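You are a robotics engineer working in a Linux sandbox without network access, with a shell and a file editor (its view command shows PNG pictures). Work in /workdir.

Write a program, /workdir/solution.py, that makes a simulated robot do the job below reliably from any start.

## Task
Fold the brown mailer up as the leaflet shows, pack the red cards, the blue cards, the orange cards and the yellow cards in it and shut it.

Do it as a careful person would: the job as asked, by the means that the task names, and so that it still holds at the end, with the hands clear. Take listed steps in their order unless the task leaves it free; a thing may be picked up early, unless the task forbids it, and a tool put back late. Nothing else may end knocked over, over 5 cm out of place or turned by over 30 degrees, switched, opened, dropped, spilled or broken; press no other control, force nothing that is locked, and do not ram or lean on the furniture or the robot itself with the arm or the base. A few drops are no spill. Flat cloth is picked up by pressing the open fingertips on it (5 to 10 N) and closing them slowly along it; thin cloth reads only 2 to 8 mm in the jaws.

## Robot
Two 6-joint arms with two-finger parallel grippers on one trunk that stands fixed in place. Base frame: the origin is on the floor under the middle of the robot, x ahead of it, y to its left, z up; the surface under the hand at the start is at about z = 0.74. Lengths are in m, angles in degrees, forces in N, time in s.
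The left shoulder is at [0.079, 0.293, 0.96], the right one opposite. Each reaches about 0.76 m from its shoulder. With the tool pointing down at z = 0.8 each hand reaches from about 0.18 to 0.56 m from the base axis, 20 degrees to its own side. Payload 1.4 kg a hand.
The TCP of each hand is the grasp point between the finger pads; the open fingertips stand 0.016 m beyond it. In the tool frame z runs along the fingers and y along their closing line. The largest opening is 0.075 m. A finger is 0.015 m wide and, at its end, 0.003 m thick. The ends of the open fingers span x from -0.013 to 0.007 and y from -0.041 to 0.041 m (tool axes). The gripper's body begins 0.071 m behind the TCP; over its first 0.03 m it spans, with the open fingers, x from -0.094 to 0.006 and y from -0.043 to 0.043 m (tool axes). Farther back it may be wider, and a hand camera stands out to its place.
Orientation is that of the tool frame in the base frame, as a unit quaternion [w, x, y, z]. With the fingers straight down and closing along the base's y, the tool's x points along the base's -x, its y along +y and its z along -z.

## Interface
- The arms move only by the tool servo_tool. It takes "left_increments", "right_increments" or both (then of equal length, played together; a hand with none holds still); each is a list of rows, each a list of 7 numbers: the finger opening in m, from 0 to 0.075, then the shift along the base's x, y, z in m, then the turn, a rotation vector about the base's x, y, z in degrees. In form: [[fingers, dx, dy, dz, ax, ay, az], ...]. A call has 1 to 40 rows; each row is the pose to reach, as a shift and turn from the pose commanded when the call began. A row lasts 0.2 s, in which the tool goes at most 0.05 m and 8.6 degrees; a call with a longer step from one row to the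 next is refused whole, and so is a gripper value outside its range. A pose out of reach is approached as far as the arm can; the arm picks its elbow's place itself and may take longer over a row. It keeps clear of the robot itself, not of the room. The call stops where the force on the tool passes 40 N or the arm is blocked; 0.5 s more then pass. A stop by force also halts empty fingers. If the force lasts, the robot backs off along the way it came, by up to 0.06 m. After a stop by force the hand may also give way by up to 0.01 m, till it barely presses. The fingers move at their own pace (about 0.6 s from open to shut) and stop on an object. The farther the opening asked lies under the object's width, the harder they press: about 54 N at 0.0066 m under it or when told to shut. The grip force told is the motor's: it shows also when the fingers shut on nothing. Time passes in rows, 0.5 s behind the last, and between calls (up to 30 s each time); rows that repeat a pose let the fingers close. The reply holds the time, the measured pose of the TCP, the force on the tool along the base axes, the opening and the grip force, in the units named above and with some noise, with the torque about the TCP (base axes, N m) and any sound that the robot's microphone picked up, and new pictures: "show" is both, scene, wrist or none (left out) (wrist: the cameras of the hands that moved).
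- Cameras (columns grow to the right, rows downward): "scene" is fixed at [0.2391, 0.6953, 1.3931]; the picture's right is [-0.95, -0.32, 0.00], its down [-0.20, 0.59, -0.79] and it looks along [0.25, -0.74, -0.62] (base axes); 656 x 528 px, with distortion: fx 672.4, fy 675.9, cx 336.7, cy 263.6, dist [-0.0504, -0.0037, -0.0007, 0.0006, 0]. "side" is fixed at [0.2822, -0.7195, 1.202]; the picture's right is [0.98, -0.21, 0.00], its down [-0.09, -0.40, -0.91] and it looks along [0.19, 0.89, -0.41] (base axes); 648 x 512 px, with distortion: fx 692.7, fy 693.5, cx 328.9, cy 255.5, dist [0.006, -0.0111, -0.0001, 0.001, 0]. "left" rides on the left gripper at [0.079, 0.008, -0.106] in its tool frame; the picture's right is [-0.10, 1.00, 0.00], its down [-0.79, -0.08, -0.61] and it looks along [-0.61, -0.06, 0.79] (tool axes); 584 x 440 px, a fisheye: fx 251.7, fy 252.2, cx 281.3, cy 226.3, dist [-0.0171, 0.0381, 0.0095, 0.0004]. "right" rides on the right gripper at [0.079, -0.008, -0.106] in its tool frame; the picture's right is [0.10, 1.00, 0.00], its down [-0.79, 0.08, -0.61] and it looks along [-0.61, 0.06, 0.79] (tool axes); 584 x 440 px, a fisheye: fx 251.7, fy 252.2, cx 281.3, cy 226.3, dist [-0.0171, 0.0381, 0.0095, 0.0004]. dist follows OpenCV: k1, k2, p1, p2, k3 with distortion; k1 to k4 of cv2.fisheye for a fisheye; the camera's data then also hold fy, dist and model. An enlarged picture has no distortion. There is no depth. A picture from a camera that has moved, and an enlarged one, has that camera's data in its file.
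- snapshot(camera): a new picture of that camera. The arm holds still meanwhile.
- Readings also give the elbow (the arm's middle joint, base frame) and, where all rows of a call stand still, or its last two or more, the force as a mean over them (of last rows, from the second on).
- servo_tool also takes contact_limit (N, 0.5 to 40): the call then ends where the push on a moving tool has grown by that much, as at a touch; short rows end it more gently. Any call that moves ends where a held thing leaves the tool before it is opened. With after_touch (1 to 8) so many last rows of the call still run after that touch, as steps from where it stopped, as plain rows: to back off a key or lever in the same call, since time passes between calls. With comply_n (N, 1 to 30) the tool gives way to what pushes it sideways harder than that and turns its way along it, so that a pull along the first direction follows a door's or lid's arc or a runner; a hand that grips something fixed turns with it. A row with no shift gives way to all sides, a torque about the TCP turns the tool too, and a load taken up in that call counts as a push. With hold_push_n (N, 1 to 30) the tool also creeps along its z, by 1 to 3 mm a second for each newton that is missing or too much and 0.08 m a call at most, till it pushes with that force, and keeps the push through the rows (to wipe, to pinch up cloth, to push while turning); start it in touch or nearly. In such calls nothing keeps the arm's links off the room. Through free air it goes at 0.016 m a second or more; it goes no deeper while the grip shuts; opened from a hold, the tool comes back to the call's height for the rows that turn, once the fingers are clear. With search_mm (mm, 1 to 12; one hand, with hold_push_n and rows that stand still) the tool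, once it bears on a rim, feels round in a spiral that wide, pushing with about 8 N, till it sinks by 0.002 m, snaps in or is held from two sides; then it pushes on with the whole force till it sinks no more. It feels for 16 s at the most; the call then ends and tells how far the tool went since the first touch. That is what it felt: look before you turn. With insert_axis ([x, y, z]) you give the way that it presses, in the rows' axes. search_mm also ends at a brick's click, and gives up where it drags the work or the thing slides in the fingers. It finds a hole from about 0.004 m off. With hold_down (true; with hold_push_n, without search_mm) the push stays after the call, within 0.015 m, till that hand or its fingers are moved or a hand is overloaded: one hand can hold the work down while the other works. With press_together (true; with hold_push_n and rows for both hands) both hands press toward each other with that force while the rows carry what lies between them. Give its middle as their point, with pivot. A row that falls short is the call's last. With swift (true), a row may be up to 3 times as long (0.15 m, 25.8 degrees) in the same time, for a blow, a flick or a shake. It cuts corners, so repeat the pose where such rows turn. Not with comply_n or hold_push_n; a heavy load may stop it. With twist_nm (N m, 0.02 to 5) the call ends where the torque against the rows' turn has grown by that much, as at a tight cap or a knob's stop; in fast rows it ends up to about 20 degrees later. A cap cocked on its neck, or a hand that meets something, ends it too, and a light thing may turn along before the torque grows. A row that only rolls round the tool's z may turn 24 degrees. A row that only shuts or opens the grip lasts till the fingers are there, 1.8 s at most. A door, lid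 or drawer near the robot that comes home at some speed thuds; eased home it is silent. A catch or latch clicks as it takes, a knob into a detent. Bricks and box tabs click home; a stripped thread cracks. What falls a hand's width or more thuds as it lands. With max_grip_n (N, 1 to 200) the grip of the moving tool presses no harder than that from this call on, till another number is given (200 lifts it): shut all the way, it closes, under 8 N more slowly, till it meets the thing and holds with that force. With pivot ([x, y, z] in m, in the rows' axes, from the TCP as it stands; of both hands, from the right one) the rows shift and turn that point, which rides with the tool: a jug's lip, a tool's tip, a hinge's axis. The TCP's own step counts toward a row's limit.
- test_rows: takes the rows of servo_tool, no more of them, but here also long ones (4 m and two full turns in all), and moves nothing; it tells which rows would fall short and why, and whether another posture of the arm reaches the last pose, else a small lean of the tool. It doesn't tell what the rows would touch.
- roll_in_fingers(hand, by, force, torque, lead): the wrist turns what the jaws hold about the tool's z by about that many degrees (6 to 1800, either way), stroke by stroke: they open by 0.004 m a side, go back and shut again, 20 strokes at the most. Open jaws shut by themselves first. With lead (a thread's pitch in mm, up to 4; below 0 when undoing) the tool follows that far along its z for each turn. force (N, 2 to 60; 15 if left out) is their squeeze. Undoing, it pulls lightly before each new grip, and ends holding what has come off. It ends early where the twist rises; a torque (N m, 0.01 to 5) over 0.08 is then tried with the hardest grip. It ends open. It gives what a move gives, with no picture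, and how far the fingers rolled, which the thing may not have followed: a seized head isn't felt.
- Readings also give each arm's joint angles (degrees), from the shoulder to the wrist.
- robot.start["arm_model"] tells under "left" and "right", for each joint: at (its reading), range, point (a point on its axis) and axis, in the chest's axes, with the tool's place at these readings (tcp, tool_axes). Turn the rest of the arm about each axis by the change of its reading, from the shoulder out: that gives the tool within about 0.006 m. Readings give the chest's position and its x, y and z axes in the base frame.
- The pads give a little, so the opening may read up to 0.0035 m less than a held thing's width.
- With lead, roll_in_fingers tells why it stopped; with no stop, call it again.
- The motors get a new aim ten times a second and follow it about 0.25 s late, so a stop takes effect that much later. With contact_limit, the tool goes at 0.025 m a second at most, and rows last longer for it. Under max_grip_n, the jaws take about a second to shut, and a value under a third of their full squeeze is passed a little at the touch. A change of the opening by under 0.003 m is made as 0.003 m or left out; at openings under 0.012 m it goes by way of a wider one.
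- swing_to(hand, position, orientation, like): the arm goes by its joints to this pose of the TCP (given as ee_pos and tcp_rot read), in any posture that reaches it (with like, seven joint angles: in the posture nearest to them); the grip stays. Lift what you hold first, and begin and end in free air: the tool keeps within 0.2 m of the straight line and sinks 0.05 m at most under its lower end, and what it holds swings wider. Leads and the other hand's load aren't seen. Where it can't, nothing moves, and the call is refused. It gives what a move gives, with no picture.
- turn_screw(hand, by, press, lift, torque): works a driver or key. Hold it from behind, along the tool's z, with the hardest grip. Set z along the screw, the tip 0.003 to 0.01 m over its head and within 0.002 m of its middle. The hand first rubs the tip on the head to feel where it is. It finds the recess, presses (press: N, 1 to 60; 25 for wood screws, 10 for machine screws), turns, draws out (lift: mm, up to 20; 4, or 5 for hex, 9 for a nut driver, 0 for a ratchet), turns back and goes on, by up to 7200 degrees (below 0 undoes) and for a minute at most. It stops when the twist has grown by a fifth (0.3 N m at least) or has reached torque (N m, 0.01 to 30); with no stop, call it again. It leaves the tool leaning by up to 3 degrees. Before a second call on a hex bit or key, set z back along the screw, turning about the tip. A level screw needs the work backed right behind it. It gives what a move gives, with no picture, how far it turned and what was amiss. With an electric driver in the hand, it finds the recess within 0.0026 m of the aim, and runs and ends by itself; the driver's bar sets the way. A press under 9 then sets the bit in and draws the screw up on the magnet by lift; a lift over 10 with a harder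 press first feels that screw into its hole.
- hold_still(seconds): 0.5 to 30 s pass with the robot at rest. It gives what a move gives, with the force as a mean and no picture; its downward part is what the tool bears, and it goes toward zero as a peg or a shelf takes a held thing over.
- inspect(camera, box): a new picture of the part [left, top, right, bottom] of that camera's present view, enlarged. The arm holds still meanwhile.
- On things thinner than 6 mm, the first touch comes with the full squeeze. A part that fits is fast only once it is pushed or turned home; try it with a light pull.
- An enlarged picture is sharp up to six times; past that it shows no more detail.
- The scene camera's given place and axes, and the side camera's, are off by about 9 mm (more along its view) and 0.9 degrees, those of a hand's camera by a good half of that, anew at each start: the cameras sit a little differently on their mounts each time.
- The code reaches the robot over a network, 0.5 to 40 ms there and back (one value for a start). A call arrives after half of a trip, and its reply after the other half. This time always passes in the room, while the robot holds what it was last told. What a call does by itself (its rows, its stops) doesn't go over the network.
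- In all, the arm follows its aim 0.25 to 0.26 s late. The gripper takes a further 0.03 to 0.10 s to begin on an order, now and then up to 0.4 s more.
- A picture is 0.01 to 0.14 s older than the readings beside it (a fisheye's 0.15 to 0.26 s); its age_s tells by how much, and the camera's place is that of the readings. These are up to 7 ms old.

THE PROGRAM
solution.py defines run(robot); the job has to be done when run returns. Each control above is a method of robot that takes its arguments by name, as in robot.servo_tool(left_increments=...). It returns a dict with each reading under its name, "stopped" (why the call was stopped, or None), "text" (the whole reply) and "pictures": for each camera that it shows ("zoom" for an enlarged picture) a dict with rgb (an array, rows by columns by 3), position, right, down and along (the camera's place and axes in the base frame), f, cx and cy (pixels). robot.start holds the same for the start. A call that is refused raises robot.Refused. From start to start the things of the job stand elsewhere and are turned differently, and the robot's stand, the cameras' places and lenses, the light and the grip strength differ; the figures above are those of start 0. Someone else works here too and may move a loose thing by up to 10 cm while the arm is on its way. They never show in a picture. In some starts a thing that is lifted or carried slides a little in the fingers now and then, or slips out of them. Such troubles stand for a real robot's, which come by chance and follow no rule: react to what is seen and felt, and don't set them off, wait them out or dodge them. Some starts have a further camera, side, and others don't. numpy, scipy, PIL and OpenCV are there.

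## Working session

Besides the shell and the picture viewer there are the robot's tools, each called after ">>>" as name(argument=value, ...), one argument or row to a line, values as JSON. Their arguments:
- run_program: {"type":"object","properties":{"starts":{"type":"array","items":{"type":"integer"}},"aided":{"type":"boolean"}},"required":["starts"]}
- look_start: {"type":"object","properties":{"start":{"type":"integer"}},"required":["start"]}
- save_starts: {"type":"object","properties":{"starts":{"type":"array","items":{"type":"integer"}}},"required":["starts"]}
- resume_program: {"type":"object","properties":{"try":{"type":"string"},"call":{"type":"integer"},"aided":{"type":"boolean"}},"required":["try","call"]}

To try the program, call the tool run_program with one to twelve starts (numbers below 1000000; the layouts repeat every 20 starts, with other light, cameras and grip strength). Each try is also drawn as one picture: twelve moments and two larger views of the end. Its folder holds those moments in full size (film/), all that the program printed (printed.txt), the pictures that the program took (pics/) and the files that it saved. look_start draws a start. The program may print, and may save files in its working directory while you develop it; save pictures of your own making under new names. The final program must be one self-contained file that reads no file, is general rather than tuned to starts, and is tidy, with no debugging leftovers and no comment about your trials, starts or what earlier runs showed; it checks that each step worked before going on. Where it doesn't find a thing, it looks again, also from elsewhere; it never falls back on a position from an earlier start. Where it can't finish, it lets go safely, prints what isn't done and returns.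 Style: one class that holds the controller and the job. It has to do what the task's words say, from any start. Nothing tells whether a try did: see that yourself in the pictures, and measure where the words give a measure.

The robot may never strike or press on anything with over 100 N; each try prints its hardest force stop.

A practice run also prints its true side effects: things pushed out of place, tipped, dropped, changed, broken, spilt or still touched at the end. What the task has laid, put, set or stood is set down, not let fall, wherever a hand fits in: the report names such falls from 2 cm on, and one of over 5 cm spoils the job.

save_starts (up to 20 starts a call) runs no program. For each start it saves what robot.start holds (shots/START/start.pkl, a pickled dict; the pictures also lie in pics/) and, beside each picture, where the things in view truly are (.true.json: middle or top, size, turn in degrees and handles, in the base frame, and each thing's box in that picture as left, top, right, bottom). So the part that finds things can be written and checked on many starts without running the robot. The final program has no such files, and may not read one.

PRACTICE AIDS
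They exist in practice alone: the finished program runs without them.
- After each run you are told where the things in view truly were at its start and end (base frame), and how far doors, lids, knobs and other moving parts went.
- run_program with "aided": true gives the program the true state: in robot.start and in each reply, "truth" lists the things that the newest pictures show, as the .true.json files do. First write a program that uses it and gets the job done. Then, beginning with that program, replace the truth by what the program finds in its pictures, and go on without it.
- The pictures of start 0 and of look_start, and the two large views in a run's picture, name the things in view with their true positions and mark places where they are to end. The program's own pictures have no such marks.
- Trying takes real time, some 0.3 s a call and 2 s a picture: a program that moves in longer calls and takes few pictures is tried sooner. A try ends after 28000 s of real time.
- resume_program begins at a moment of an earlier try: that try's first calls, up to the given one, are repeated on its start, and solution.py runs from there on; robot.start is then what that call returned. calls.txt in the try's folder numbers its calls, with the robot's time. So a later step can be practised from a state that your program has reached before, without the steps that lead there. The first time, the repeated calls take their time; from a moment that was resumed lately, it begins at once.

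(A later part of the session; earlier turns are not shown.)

>>> run_program(
  starts=[0],
  aided=true,
)

```text
start 0: the program ran to its end; ended at 18 s after 17 calls; force stops 0; side effects: none; picture: runs/003_start0/film.png
truly, at the start (base frame, m): brown mailer middle [0.287, -0.014, 0.741], turned -67.0 degrees; red cards middle [0.475, 0.251, 0.749], turned -137.0 degrees; brown mailer inside top [0.291, -0.013, 0.743], turned -67.0 degrees; blue cards middle [0.504, -0.171, 0.749], turned 118.0 degrees; orange cards middle [0.603, 0.17, 0.749], turned -82.0 degrees; yellow cards middle [0.604, -0.085, 0.749], turned 10.0 degrees; brown mailer right outer wall middle [0.336, -0.127, 0.741], turned to 0.0 degrees (shut 90.0, open 0.0); brown mailer left back ear middle [0.325, 0.131, 0.741], turned to 0.0 degrees (shut 90.0, open 0.0); brown mailer right wall top middle [0.348, -0.157, 0.741], turned to 0.0 degrees (shut 90.0, open 0.0); brown mailer left lid wing middle [0.418, 0.154, 0.741], turned to 0.0 degrees (shut 90.0, open 0.0); brown mailer right front ear middle [0.25, -0.159, 0.741], turned to -0.0 degrees (shut 90.0, open 0.0); brown mailer right inner wall middle [0.361, -0.186, 0.741], turned to 0.0 degrees (shut 90.0, open 0.0); brown mailer right back ear middle [0.418, -0.087, 0.741], turned to 0.0 degrees (shut 90.0, open 0.0); brown mailer front wall middle [0.202, -0.051, 0.741], turned to 0.0 degrees (shut 90.0, open 0.0); brown mailer left wall top middle [0.227, 0.128, 0.741], turned to 0.0 degrees (shut 90.0, open 0.0); brown mailer left outer wall middle [0.239, 0.098, 0.741], turned to 0.0 degrees (shut 90.0, open 0.0)
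truly, at the end (base frame, m): brown mailer middle [0.287, -0.014, 0.741], turned -67.0 degrees; red cards middle [0.475, 0.251, 0.749], turned -137.0 degrees; brown mailer inside top [0.291, -0.013, 0.743], turned -67.0 degrees; blue cards middle [0.504, -0.171, 0.749], turned 118.0 degrees; orange cards middle [0.603, 0.17, 0.749], turned -82.0 degrees; yellow cards middle [0.604, -0.085, 0.749], turned 10.0 degrees; brown mailer back wall middle [0.373, 0.022, 0.741], turned to -0.0 degrees (shut 90.0, open 0.0); brown mailer lid middle [0.457, 0.058, 0.741], turned to -0.0 degrees (shut 90.0, open 0.0); brown mailer right back ear middle [0.418, -0.087, 0.741], turned to 0.0 degrees (shut 90.0, open 0.0); brown mailer left back ear middle [0.325, 0.131, 0.741], turned to 0.0 degrees (shut 90.0, open 0.0); brown mailer right outer wall middle [0.336, -0.127, 0.741], turned to 0.0 degrees (shut 90.0, open 0.0); brown mailer left outer wall middle [0.239, 0.098, 0.741], turned to 0.0 degrees (shut 90.0, open 0.0); brown mailer right lid wing middle [0.499, -0.036, 0.741], turned to 0.0 degrees (shut 90.0, open 0.0); brown mailer left lid wing middle [0.418, 0.154, 0.741], turned to 0.0 degrees (shut 90.0, open 0.0); pink ticket roll middle [0.31, -0.382, 0.755], turned -15.0 degrees; brown mailer front wall middle [0.202, -0.051, 0.741], turned to 0.0 degrees (shut 90.0, open 0.0)
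truly, parts that move: brown mailer right outer wall turns from 90 (shut) to 0 (open) degrees: 0 at the start, 0 to 0 on the way, 0 at the end; brown mailer left back ear turns from 90 (shut) to 0 (open) degrees: 0 at the start, 0 to 0 on the way, 0 at the end; brown mailer right wall top turns from 90 (shut) to 0 (open) degrees: 0 at the start, 0 to 0 on the way, 0 at the end; brown mailer left lid wing turns from 90 (shut) to 0 (open) degrees: 0 at the start, 0 to 0 on the way, 0 at the end; brown mailer right front ear turns from 90 (shut) to 0 (open) degrees: -0 at the start, -0 to -0 on the way, -0 at the end; brown mailer right inner wall turns from 90 (shut) to 0 (open) degrees: 0 at the start, 0 to 0 on the way, 0 at the end; brown mailer right back ear turns from 90 (shut) to 0 (open) degrees: 0 at the start, 0 to 0 on the way, 0 at the end; brown mailer front wall turns from 90 (shut) to 0 (open) degrees: 0 at the start, 0 to 0 on the way, 0 at the end
t_wrist_force: [0.3, -0.5, 0.7]
right_mean force: [-0.16, 0.17, 0.06]
right_ft_torque: [-0.01, -0.01, 0.01]
right_grip_width: 0.075
right_finger_force: 0.1
right_joint angles: [-11.2, 6.8, 0.0, 104.4, 68.8, 90.4, -11.1]
right_elbow: [0.1099, -0.3101, 1.222]
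left joints allow a turn about the tool's z of: [160.0, -70.0]
chest position: [-0.0, -0.0001, 0.96]
chest axes: [[1.0, 0.0, 0.0], [0.0, 1.0, 0.0], [0.0, 0.0, 1.0]]
wall 17.531251430511475
---
t: 16.7
left_ee_pos: [0.3578, 0.0072, 0.7814]
left_tcp_rot: [0.001, -0.002, 1.0, -0.005]
left_wrist_force: [-0.6, -0.4, 1.9]
left_mean force: [-1.36, 0.86, 1.57]
left_still pressing with: 6
left_ft_torque: [0.0, 0.03, 0.0]
left_grip_width: 0.0
left_finger_force: 34.9
left_joint angles: [40.4, 49.5, 0.0, 80.0, 50.0, 89.6, 40.7]
left_elbow: [0.228, 0.1569, 1.1309]
right_ee_pos: [0.3112, -0.3597, 0.949]
right_tcp_rot: [-0.002, 0.001, 1.0, -0.003]
right_wrist_force: [0.7, -0.5, 0.5]
right_mean force: [-0.06, 0.18, 0.07]
right_ft_torque: [0.01, 0.03, 0.01]
right_grip_width: 0.075
right_finger_force: 0.0
right_joint angles: [-11.2, 6.8, 0.0, 104.4, 68.8, 90.4, -11.1]
right_elbow: [0.1099, -0.3101, 1.222]
chest position: [-0.0, -0.0001, 0.96]
chest axes: [[1.0, 0.0, 0.0], [0.0, 1.0, 0.0], [0.0, 0.0, 1.0]]
wall 19.016403198242188
---
right hand would fall short: row 25, 26, 27, 28, 29, 30, 31, 32, 33, 34, 35, 36, 37, 38, 39 (row 25: the arm would meet the other arm; short by 0.011 m and 0.0 degrees; no clear posture reaches the last pose from here; it does with the tool turned by [21.0, -21.0, 0.0] degrees about the base axes)
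wall 19.212511777877808
---
dict_keys(['stopped', 'text', 'right hand would fall short', 'truth', 'pictures'])
t: 18.1
left_ee_pos: [0.3562, 0.0085, 0.857]
left_tcp_rot: [-0.004, -0.001, 1.0, -0.001]
left_wrist_force: [-0.4, 0.9, -0.5]
left_ft_torque: [-0.02, 0.03, 0.02]
left_grip_width: 0.0
left_finger_force: 35.9
left_joint angles: [40.4, 43.8, 0.0, 72.3, 64.2, 89.6, 40.5]
left_elbow: [0.214, 0.1687, 1.151]
right_ee_pos: [0.3112, -0.3597, 0.949]
right_tcp_rot: [-0.002, 0.001, 1.0, -0.003]
right_wrist_force: [-0.1, 0.2, 0.4]
right_ft_torque: [0.02, -0.04, -0.02]
right_grip_width: 0.075
right_finger_force: 0.1
right_joint angles: [-11.2, 6.8, 0.0, 104.4, 68.8, 90.4, -11.1]
right_elbow: [0.1099, -0.3101, 1.222]
left joints allow a turn about the tool's z of: [160.0, -70.0]
chest position: [-0.0, -0.0001, 0.96]
chest axes: [[1.0, 0.0, 0.0], [0.0, 1.0, 0.0], [0.0, 0.0, 1.0]]
wall 22.66005039215088
---
```

```bash
cd /workdir && grep -v -E "^(right_|chest)" runs/003_start0/printed.txt | head -130; ls runs/003_start0/pics | grep png | tr '\n' ' '; cat runs/003_start0/calls.txt
```

```text
t: 1.8
left_ee_pos: [0.3558, 0.4088, 0.9537]
left_tcp_rot: [-0.003, -0.002, 1.0, 0.003]
left_wrist_force: [-3.6, -1.7, -2.0]
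left_ft_torque: [0.03, 0.0, 0.06]
left_grip_width: 0.075
left_finger_force: 0.0
left_joint angles: [-17.5, 19.0, 0.0, 88.4, 72.8, 90.5, -17.3]
left_elbow: [0.161, 0.332, 1.21]
left joints allow a turn about the tool's z of: [100.0, -140.0]
right joints allow a turn about the tool's z of: [140.0, -110.0]
wall 2.649200201034546
---
t: 3.6
left_ee_pos: [0.3567, 0.4084, 0.9537]
left_tcp_rot: [-0.003, -0.002, 1.0, 0.004]
left_wrist_force: [0.1, 0.1, 0.0]
left_mean force: [0.01, 0.0, 0.06]
left_ft_torque: [-0.01, -0.01, 0.0]
left_grip_width: 0.0
left_finger_force: 35.6
left_joint angles: [-17.4, 19.3, 0.0, 88.0, 73.0, 90.5, -17.3]
left_elbow: [0.162, 0.3321, 1.2089]
left joints allow a turn about the tool's z of: [100.0, -140.0]
wall 7.390867710113525
---
t: 6.2
left_ee_pos: [0.3567, 0.4084, 0.9537]
left_tcp_rot: [-0.003, -0.002, 1.0, 0.004]
left_wrist_force: [-0.8, -0.7, 0.5]
left_mean force: [-0.06, -0.15, -0.18]
left_ft_torque: [0.01, -0.01, 0.01]
left_grip_width: 0.0
left_finger_force: 35.4
left_joint angles: [-17.4, 19.3, 0.0, 88.0, 73.0, 90.5, -17.3]
left_elbow: [0.162, 0.3321, 1.2089]
wall 8.771101236343384
---
left hand would fall short: row 6, 7, 8, 9 (row 6: joint 4 at its end (1 is at the shoulder); short by 0.1 m and 0.0 degrees; no clear posture reaches the last pose from here)
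wall 8.894176959991455
---
dict_keys(['stopped', 'text', 'left hand would fall short', 'truth', 'pictures'])
left hand would fall short: row 6, 7, 8, 9, 10, 11, 12, 13, 14 (row 6: the arm would meet the robot's body; short by 0.014 m and 0.0 degrees; no clear posture reaches the last pose from here)
wall 9.064065933227539
---
dict_keys(['stopped', 'text', 'left hand would fall short', 'truth', 'pictures'])
t: 8.7
left_ee_pos: [0.355, 0.0076, 0.8529]
left_tcp_rot: [-0.003, 0.0, 1.0, -0.003]
left_wrist_force: [-4.7, 5.8, -0.3]
left_ft_torque: [-0.04, -0.06, -0.06]
left_grip_width: 0.0
left_finger_force: 35.1
left_joint angles: [40.6, 43.6, 0.0, 73.4, 62.9, 89.4, 40.6]
left_elbow: [0.214, 0.1681, 1.1511]
left joints allow a turn about the tool's z of: [160.0, -70.0]
wall 11.736982345581055
---
t: 11.5
left_ee_pos: [0.3557, 0.0079, 0.807]
left_tcp_rot: [-0.004, -0.002, 1.0, -0.003]
left_wrist_force: [1.1, -0.2, 0.1]
left_ft_torque: [-0.05, 0.02, 0.02]
left_grip_width: 0.0
left_finger_force: 35.6
left_joint angles: [40.4, 47.3, 0.0, 77.9, 54.9, 89.3, 40.6]
left_elbow: [0.2231, 0.1609, 1.139]
left joints allow a turn about the tool's z of: [160.0, -70.0]
stopped in row 3 (left hand): the force on the tool changed by as much as was asked; the commanded pose now lies on the row's line, as far along as the tool got
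wall 14.628006219863892
---
t: 12.7
left_ee_pos: [0.3559, 0.0082, 0.8068]
left_tcp_rot: [-0.004, -0.001, 1.0, -0.002]
left_wrist_force: [1.1, -0.3, -0.4]
left_mean force: [0.83, -0.97, -0.47]
left_ft_torque: [-0.03, -0.02, 0.06]
left_grip_width: 0.0
left_finger_force: 35.4
left_joint angles: [40.5, 47.3, 0.0, 77.9, 54.9, 89.6, 40.6]
left_elbow: [0.2231, 0.1609, 1.139]
left joints allow a turn about the tool's z of: [160.0, -70.0]
wall 16.457173585891724
---
t: 14.2
left_ee_pos: [0.3571, 0.0071, 0.7965]
left_tcp_rot: [0.001, -0.002, 1.0, -0.004]
left_wrist_force: [-0.2, 1.1, 0.6]
left_mean force: [-0.75, 0.76, 1.69]
left_still pressing with: 6
left_ft_torque: [0.0, 0.0, 0.01]
left_grip_width: 0.0
left_finger_force: 35.2
left_joint angles: [40.5, 48.0, 0.0, 79.1, 52.5, 89.6, 40.7]
left_elbow: [0.2239, 0.159, 1.1372]
left joints allow a turn about the tool's z of: [160.0, -70.0]
wall 17.531251430511475
---
t: 16.7
left_ee_pos: [0.3578, 0.0072, 0.7814]
left_tcp_rot: [0.001, -0.002, 1.0, -0.005]
left_wrist_force: [-0.6, -0.4, 1.9]
left_mean force: [-1.36, 0.86, 1.57]
left_still pressing with: 6
left_ft_torque: [0.0, 0.03, 0.0]
left_grip_width: 0.0
left_finger_force: 34.9
left_joint angles: [40.4, 49.5, 0.0, 80.0, 50.0, 89.6, 40.7]
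left_elbow: [0.228, 0.1569, 1.1309]
wall 19.016403198242188
---
right hand would fall short: row 25, 26, 27, 28, 29, 30, 31, 32, 33, 34, 35, 36, 37, 38, 39 (row 25: the arm would meet the other arm; short by 0.011 m and 0.0 degrees; no clear posture reaches the last pose from here; it does with the tool turned by [21.0, -21.0, 0.0] degrees about the base axes)
wall 19.212511777877808
---
dict_keys(['stopped', 'text', 'right hand would fall short', 'truth', 'pictures'])
t: 18.1
left_ee_pos: [0.3562, 0.0085, 0.857]
left_tcp_rot: [-0.004, -0.001, 1.0, -0.001]
left_wrist_force: [-0.4, 0.9, -0.5]
left_ft_torque: [-0.02, 0.03, 0.02]
left_grip_width: 0.0
left_finger_force: 35.9
left_joint angles: [40.4, 43.8, 0.0, 72.3, 64.2, 89.6, 40.5]
left_elbow: [0.214, 0.1687, 1.151]
left joints allow a turn about the tool's z of: [160.0, -70.0]
wall 22.66005039215088
---
000_left.png 000_right.png 000_scene.png 000_side.png 001_left.png 001_right.png 001_scene.png 002_zoom.png 003_zoom.png 004_zoom.png 005_zoom.png 006_left.png 006_scene.png 010_left.png 010_scene.png 011_left.png 011_scene.png 012_left.png 012_scene.png 016_zoom.png 017_left.png 017_scene.png 1 1.8 s servo_tool
2 1.8 s inspect
3 1.8 s inspect
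4 1.9 s inspect
5 1.9 s inspect
6 3.6 s servo_tool
7 6.2 s hold_still
8 6.2 s test_rows
9 6.2 s test_rows
10 8.7 s servo_tool
11 11.5 s servo_tool
12 12.7 s servo_tool
13 14.2 s servo_tool
14 16.7 s hold_still
15 16.7 s test_rows
16 16.8 s inspect
17 18.1 s servo_tool
```

View /workdir/runs/003_start0/film.png

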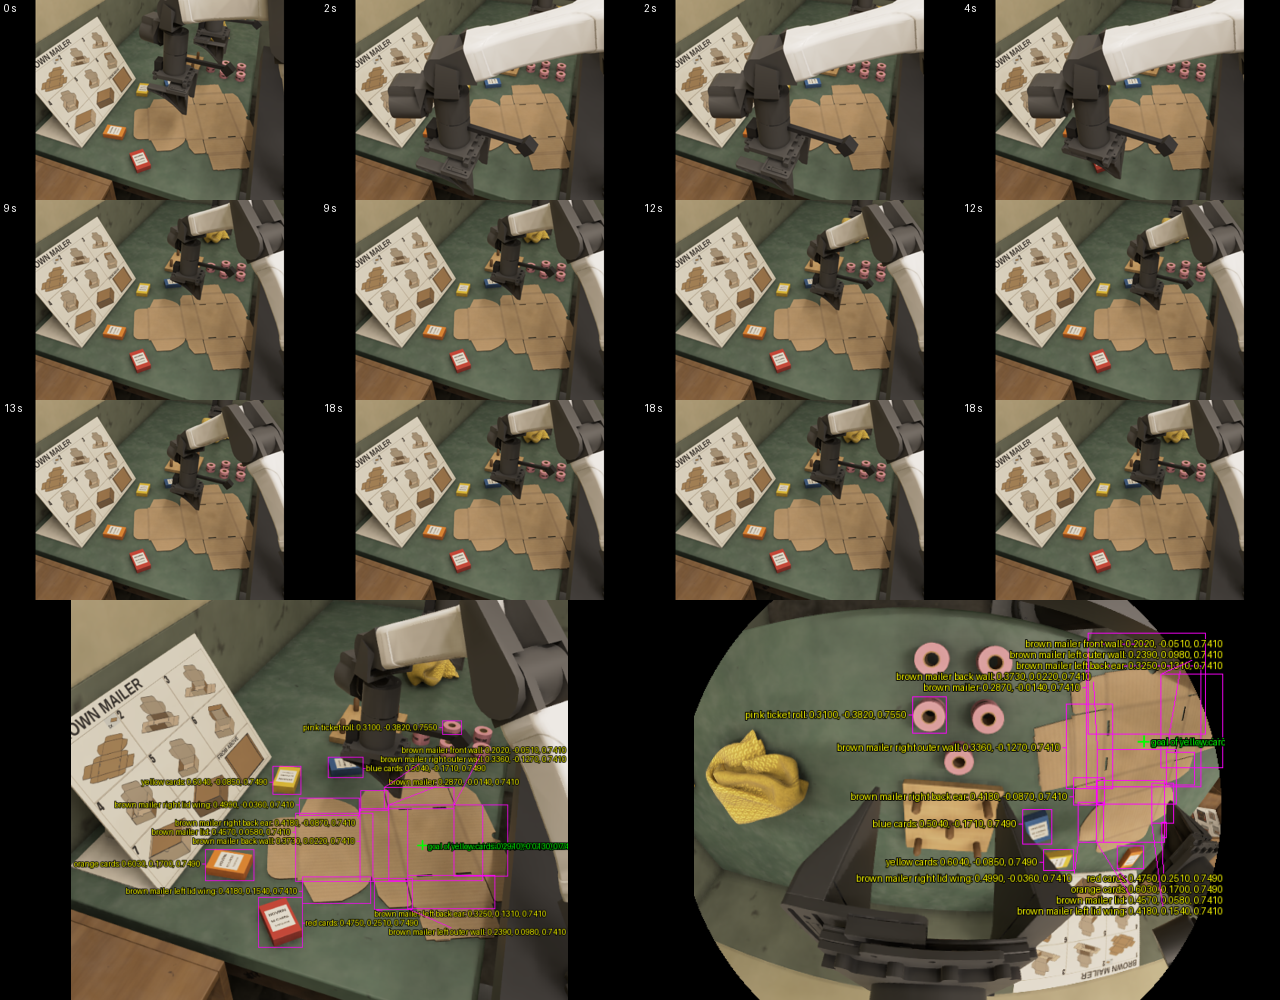

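View /workdir/tmp/r1.png

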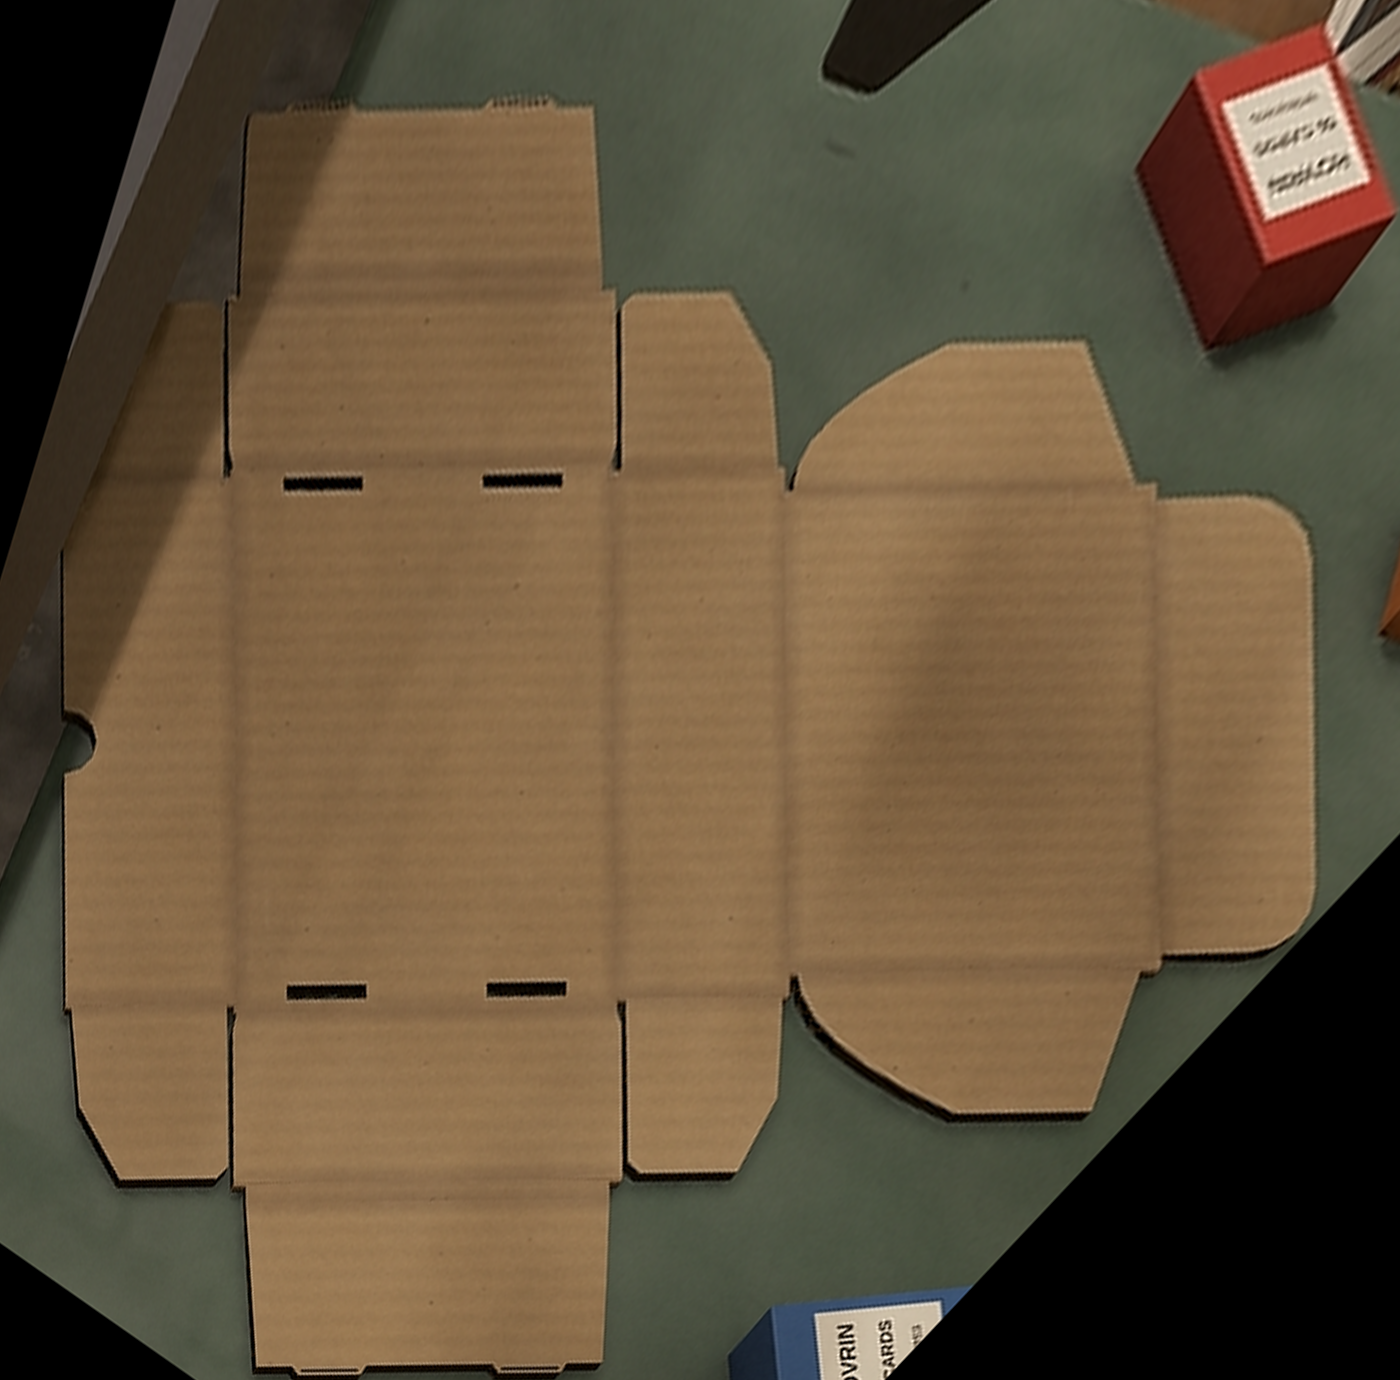

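View /workdir/runs/003_start0/pics/012_left.png

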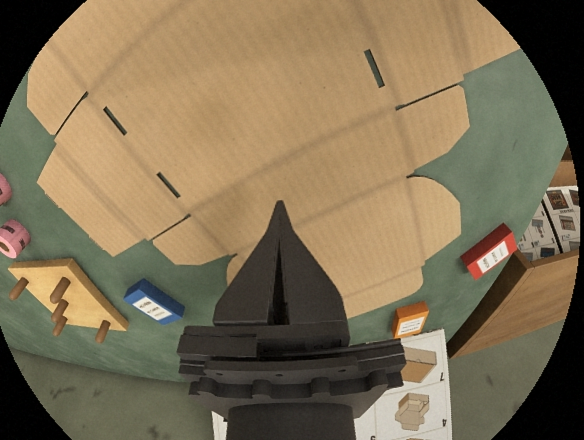

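View /workdir/runs/003_start0/pics/016_zoom.png

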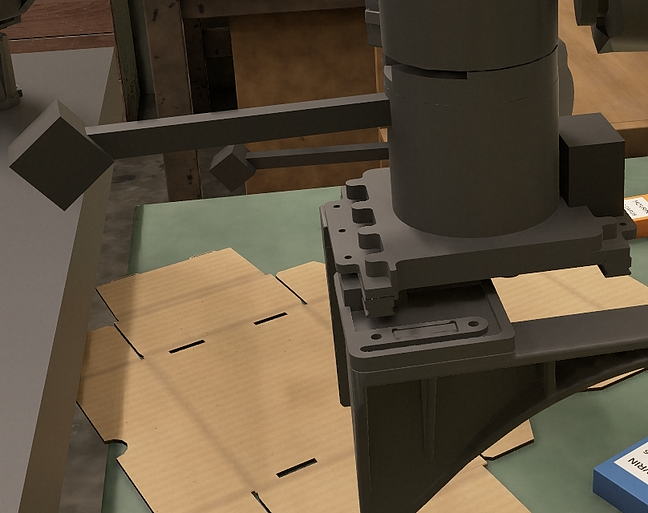

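```bash
mkdir -p /workdir/dev && cd /workdir && cat > dev/base.py <<'E'
import numpy as np, cv2, pickle, time
from scipy.spatial.transform import Rotation as Ro
np.set_printoptions(precision=4,suppress=True,linewidth=160)
def unit(v):
    v=np.asarray(v,float); return v/np.linalg.norm(v)
def rot(v):
    return cv2.Rodrigues(np.asarray(v,float))[0]
def rvec(R):
    return Ro.from_matrix(R).as_rotvec()
def pose(R,p):
    T=np.eye(4); T[:3,:3]=R; T[:3,3]=p; return T
def inv(T):
    return pose(T[:3,:3].T,-T[:3,:3].T@T[:3,3])
def about(axis,point,ang):
    R=rot(np.asarray(axis,float)*ang); point=np.asarray(point,float); return pose(R,point-R@point)
def app(T,P):
    return np.asarray(P,float)@T[:3,:3].T+T[:3,3]
def frame(z,x):
    z=unit(z); x=np.asarray(x,float); x=unit(x-z*(x@z)); return np.stack([x,np.cross(z,x),z],1)
def read_pose(r,h):
    q=r[h+'_tcp_rot']; return pose(Ro.from_quat([q[1],q[2],q[3],q[0]]).as_matrix(),r[h+'_ee_pos'])
J=[0,1,3,4,5,6]
class Kin:
    def __init__(s,start,h):
        m=start['arm_model'][h]; C=pose(np.array(start['chest axes']).T,start['chest position'])
        s.at=np.radians(np.array(m['at'])[J]); s.lim=np.radians(np.array(m['range'])[J])
        s.pt=app(C,np.array(m['point'])[J]); s.ax=np.array([unit(a) for a in np.array(m['axis'])[J]])@C[:3,:3].T
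        s.T0=C@pose(Ro.from_matrix(np.array(m['tool_axes']).T).as_matrix(),m['tcp'])
    def chain(s,q):
        T=np.eye(4); P=[];A=[];Ts=[]
        for i in range(6):
            P.append(app(T,s.pt[i])); A.append(T[:3,:3]@s.ax[i])
            T=T@about(s.ax[i],s.pt[i],q[i]-s.at[i]); Ts.append(T)
        return T@s.T0,np.array(P),np.array(A),Ts
    def fk(s,q): return s.chain(q)[0]
    def jac(s,q):
        T,P,A,_=s.chain(q); return T,np.vstack([np.cross(A,T[:3,3]-P).T,A.T])
    def ik(s,T,q):
        q=np.array(q,float)
        for it in range(60):
            F,Jm=s.jac(q); e=np.r_[T[:3,3]-F[:3,3],rvec(T[:3,:3]@F[:3,:3].T)]
            if np.abs(e).max()<1e-5: break
            d=np.linalg.solve(Jm.T@Jm+1e-5*np.eye(6),Jm.T@e); d*=min(1,0.4/np.abs(d).max()); q+=d
        return q,np.abs(e).max()<1e-3
    def margin(s,q): return np.degrees(np.minimum(q-s.lim[:,0],s.lim[:,1]-q))
def joints(r,h): return np.radians(np.array(r[h+'_joint angles'])[J])
def cam_pose(p): return pose(Ro.from_matrix(np.stack([p['right'],p['down'],p['along']],1)).as_matrix(),p['position'])
def project(p,Pc):
    Pc=np.asarray(Pc,float); x,y,z=Pc[...,0],Pc[...,1],Pc[...,2]
    mod=p.get('model'); d=p.get('dist')
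    if mod=='fisheye':
        r=np.hypot(x,y)+1e-12; t=np.arctan2(r,z); t2=t*t
        k=t*(1+t2*(d[0]+t2*(d[1]+t2*(d[2]+t2*d[3]))))/r; a,b=x*k,y*k
    else:
        z=np.maximum(z,1e-4); a,b=x/z,y/z
        if mod is not None:
            r2=np.minimum(a*a+b*b,1.5); k=1+r2*(d[0]+r2*(d[1]+r2*d[4]))
            a,b=a*k+2*d[2]*a*b+d[3]*(r2+2*a*a),b*k+d[2]*(r2+2*b*b)+2*d[3]*a*b
    return np.stack([p['cx']+p['f']*a,p['cy']+p.get('fy',p['f'])*b],-1)
def rays(p,uv):
    uv=np.asarray(uv,float); a=(uv[...,0]-p['cx'])/p['f']; b=(uv[...,1]-p['cy'])/p.get('fy',p['f'])
    mod=p.get('model'); d=p.get('dist')
    if mod=='fisheye':
        r=np.hypot(a,b)+1e-12; t=r.copy()
        for _ in range(12):
            t2=t*t; t=t-(t*(1+t2*(d[0]+t2*(d[1]+t2*(d[2]+t2*d[3]))))-r)/(1+t2*(3*d[0]+t2*(5*d[1]+t2*(7*d[2]+9*t2*d[3]))))
        return np.stack([a/r*np.sin(t),b/r*np.sin(t),np.cos(t)],-1)
    x,y=a,b
    if mod is not None:
        for _ in range(6):
            r2=x*x+y*y; k=1+r2*(d[0]+r2*(d[1]+r2*d[4]))
            x,y=(a-2*d[2]*x*y-d[3]*(r2+2*x*x))/k,(b-d[2]*(r2+2*y*y)-2*d[3]*x*y)/k
    v=np.stack([x,y,np.ones_like(x)],-1); return v/np.linalg.norm(v,axis=-1,keepdims=True)
HANDS=('left','right')
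class Ctl:
    def __init__(s,robot):
        s.robot=robot; s.r=robot.start
        s.kin={h:Kin(robot.start,h) for h in HANDS} if 'arm_model' in robot.start else None
        s.cmd={h:read_pose(s.r,h) for h in HANDS}; s.grip={h:s.r[h+'_grip_width'] for h in HANDS}; s.log=[]
    def T(s,h): return read_pose(s.r,h)
    def q(s,h): return joints(s.r,h)
    def rows(s,h,way,grip,step,turn):
        out=[]; A=s.cmd[h]
        for B in way:
            dv=rvec(B[:3,:3]@A[:3,:3].T); dp=B[:3,3]-A[:3,3]
            n=max(1,int(np.ceil(max(np.linalg.norm(dp)/step,np.degrees(np.linalg.norm(dv))/turn)-1e-6)))
            for i in range(1,n+1): out.append(pose(rot(dv*i/n)@A[:3,:3],A[:3,3]+dp*i/n))
            A=B
        return out
    def play(s,paths,grip=None,**kw):
        n=max(len(p) for p in paths.values()); grip=grip or {}
        for k in range(0,n,40):
            args={}
            for h,p in paths.items():
                p=(p+[p[-1]]*(n-len(p)))[k:k+40]; C=s.cmd[h]; g=grip.get(h,s.grip[h]); s.grip[h]=g
                args[h+'_increments']=[[g]+list(map(float,T[:3,3]-C[:3,3]))+list(map(float,np.degrees(rvec(T[:3,:3]@C[:3,:3].T)))) for T in p]
                s.cmd[h]=p[-1]
            s.r=s.robot.servo_tool(**args,**kw)
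            if s.r['stopped']:
                print('STOP',s.r['stopped'])
                for h in paths: s.cmd[h]=s.T(h)
                return False
        return True
    def move(s,h,way,grip=None,step=0.03,turn=7,rest=0,**kw):
        if isinstance(way,np.ndarray): way=[way]
        p=s.rows(h,way,grip,step,turn); p+= [p[-1]]*rest
        return s.play({h:p},None if grip is None else {h:grip},**kw)
    def snap(s,cam,tag=None):
        r=s.robot.snapshot(camera=cam); p=r['pictures'][cam]
        s.log.append(dict(cam=cam,tag=tag,pic=p,r={k:v for k,v in s.r.items() if k not in('pictures','text')},truth=r.get('truth'),cmd=dict(s.cmd))); return p
    def save(s):
        pickle.dump(dict(start=s.robot.start,log=s.log),open('log.pkl','wb'))
    def mailer_truth(s,r=None):
        for t in (r or s.robot.start)['truth']:
            if t['name']=='brown mailer':
                return pose(rot([0,0,np.radians(t['yaw']+90)]),[t['centre'][0],t['centre'][1],0.7415])
E
cat > dev/e1.py <<'E'
def run(robot):
    c=Ctl(robot); M=c.mailer_truth(); rng=np.random.default_rng(1)
    home={h:pose(frame([0,0,-1],[-1,0,0]),[0.30,sg*0.42,0.97]) for h,sg in zip(HANDS,(1,-1))}
    c.play({h:c.rows(h,[home[h]],None,0.03,7) for h in HANDS},{'left':0,'right':0})
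    for h,sg in zip(HANDS,(1,-1)):
        k=c.kin[h]; n=0
        while n<22:
            p=app(M,[rng.uniform(-0.08,0.12),sg*rng.uniform(-0.08,0.15),rng.uniform(0.06,0.16)])
            tilt=rng.uniform(0,45); az=rng.uniform(0,2*np.pi); yaw=rng.uniform(-120,120)
            R=rot(np.radians(tilt)*np.array([np.cos(az),np.sin(az),0]))@rot([0,0,np.radians(yaw)])@frame([0,0,-1],[-1,0,0])
            T=pose(R,p); ok=True; q=c.q(h)
            path=c.rows(h,[T],None,0.03,7)
            for W in path:
                q,g=k.ik(W,q); ok&=g and k.margin(q).min()>4
                cam=app(W,[0.1,0,-0.11]); ok&=cam[0]>0.18 and cam[2]>0.80 and app(W,[-0.094,0,-0.07])[2]>0.78
                if not ok: break
            if not ok or len(path)>38: continue
            C=c.cmd[h]
            t=robot.test_rows(**{h+'_increments':[[0]+list(map(float,W[:3,3]-C[:3,3]))+list(map(float,np.degrees(rvec(W[:3,:3]@C[:3,:3].T)))) for W in path]})
            if 'fall short' in t['text']: print(t['text']); continue
            c.move(h,T,rest=2); c.snap(h); n+=1
            E=inv(T)@c.T(h); F=inv(k.fk(c.q(h)))@c.T(h)
            print(h,n,np.degrees(c.q(h)),'err',(c.T(h)[:3,3]-p)*1000,np.degrees(rvec(E[:3,:3])),'fk',F[:3,3]*1000,np.degrees(rvec(F[:3,:3])),c.r[h+'_wrist_force'])
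        up=c.cmd[h].copy(); up[2,3]=0.93
        c.move(h,[up,home[h]],rest=2)
    c.snap('scene'); c.snap('side')
    c.save()
E
cat > mk.sh <<'E'
#!/bin/bash
cd /workdir/dev && cat "$@" > ../solution.py && python3 -m py_compile ../solution.py
E
chmod +x mk.sh; ./mk.sh base.py e1.py
```

```text
(no output)
```

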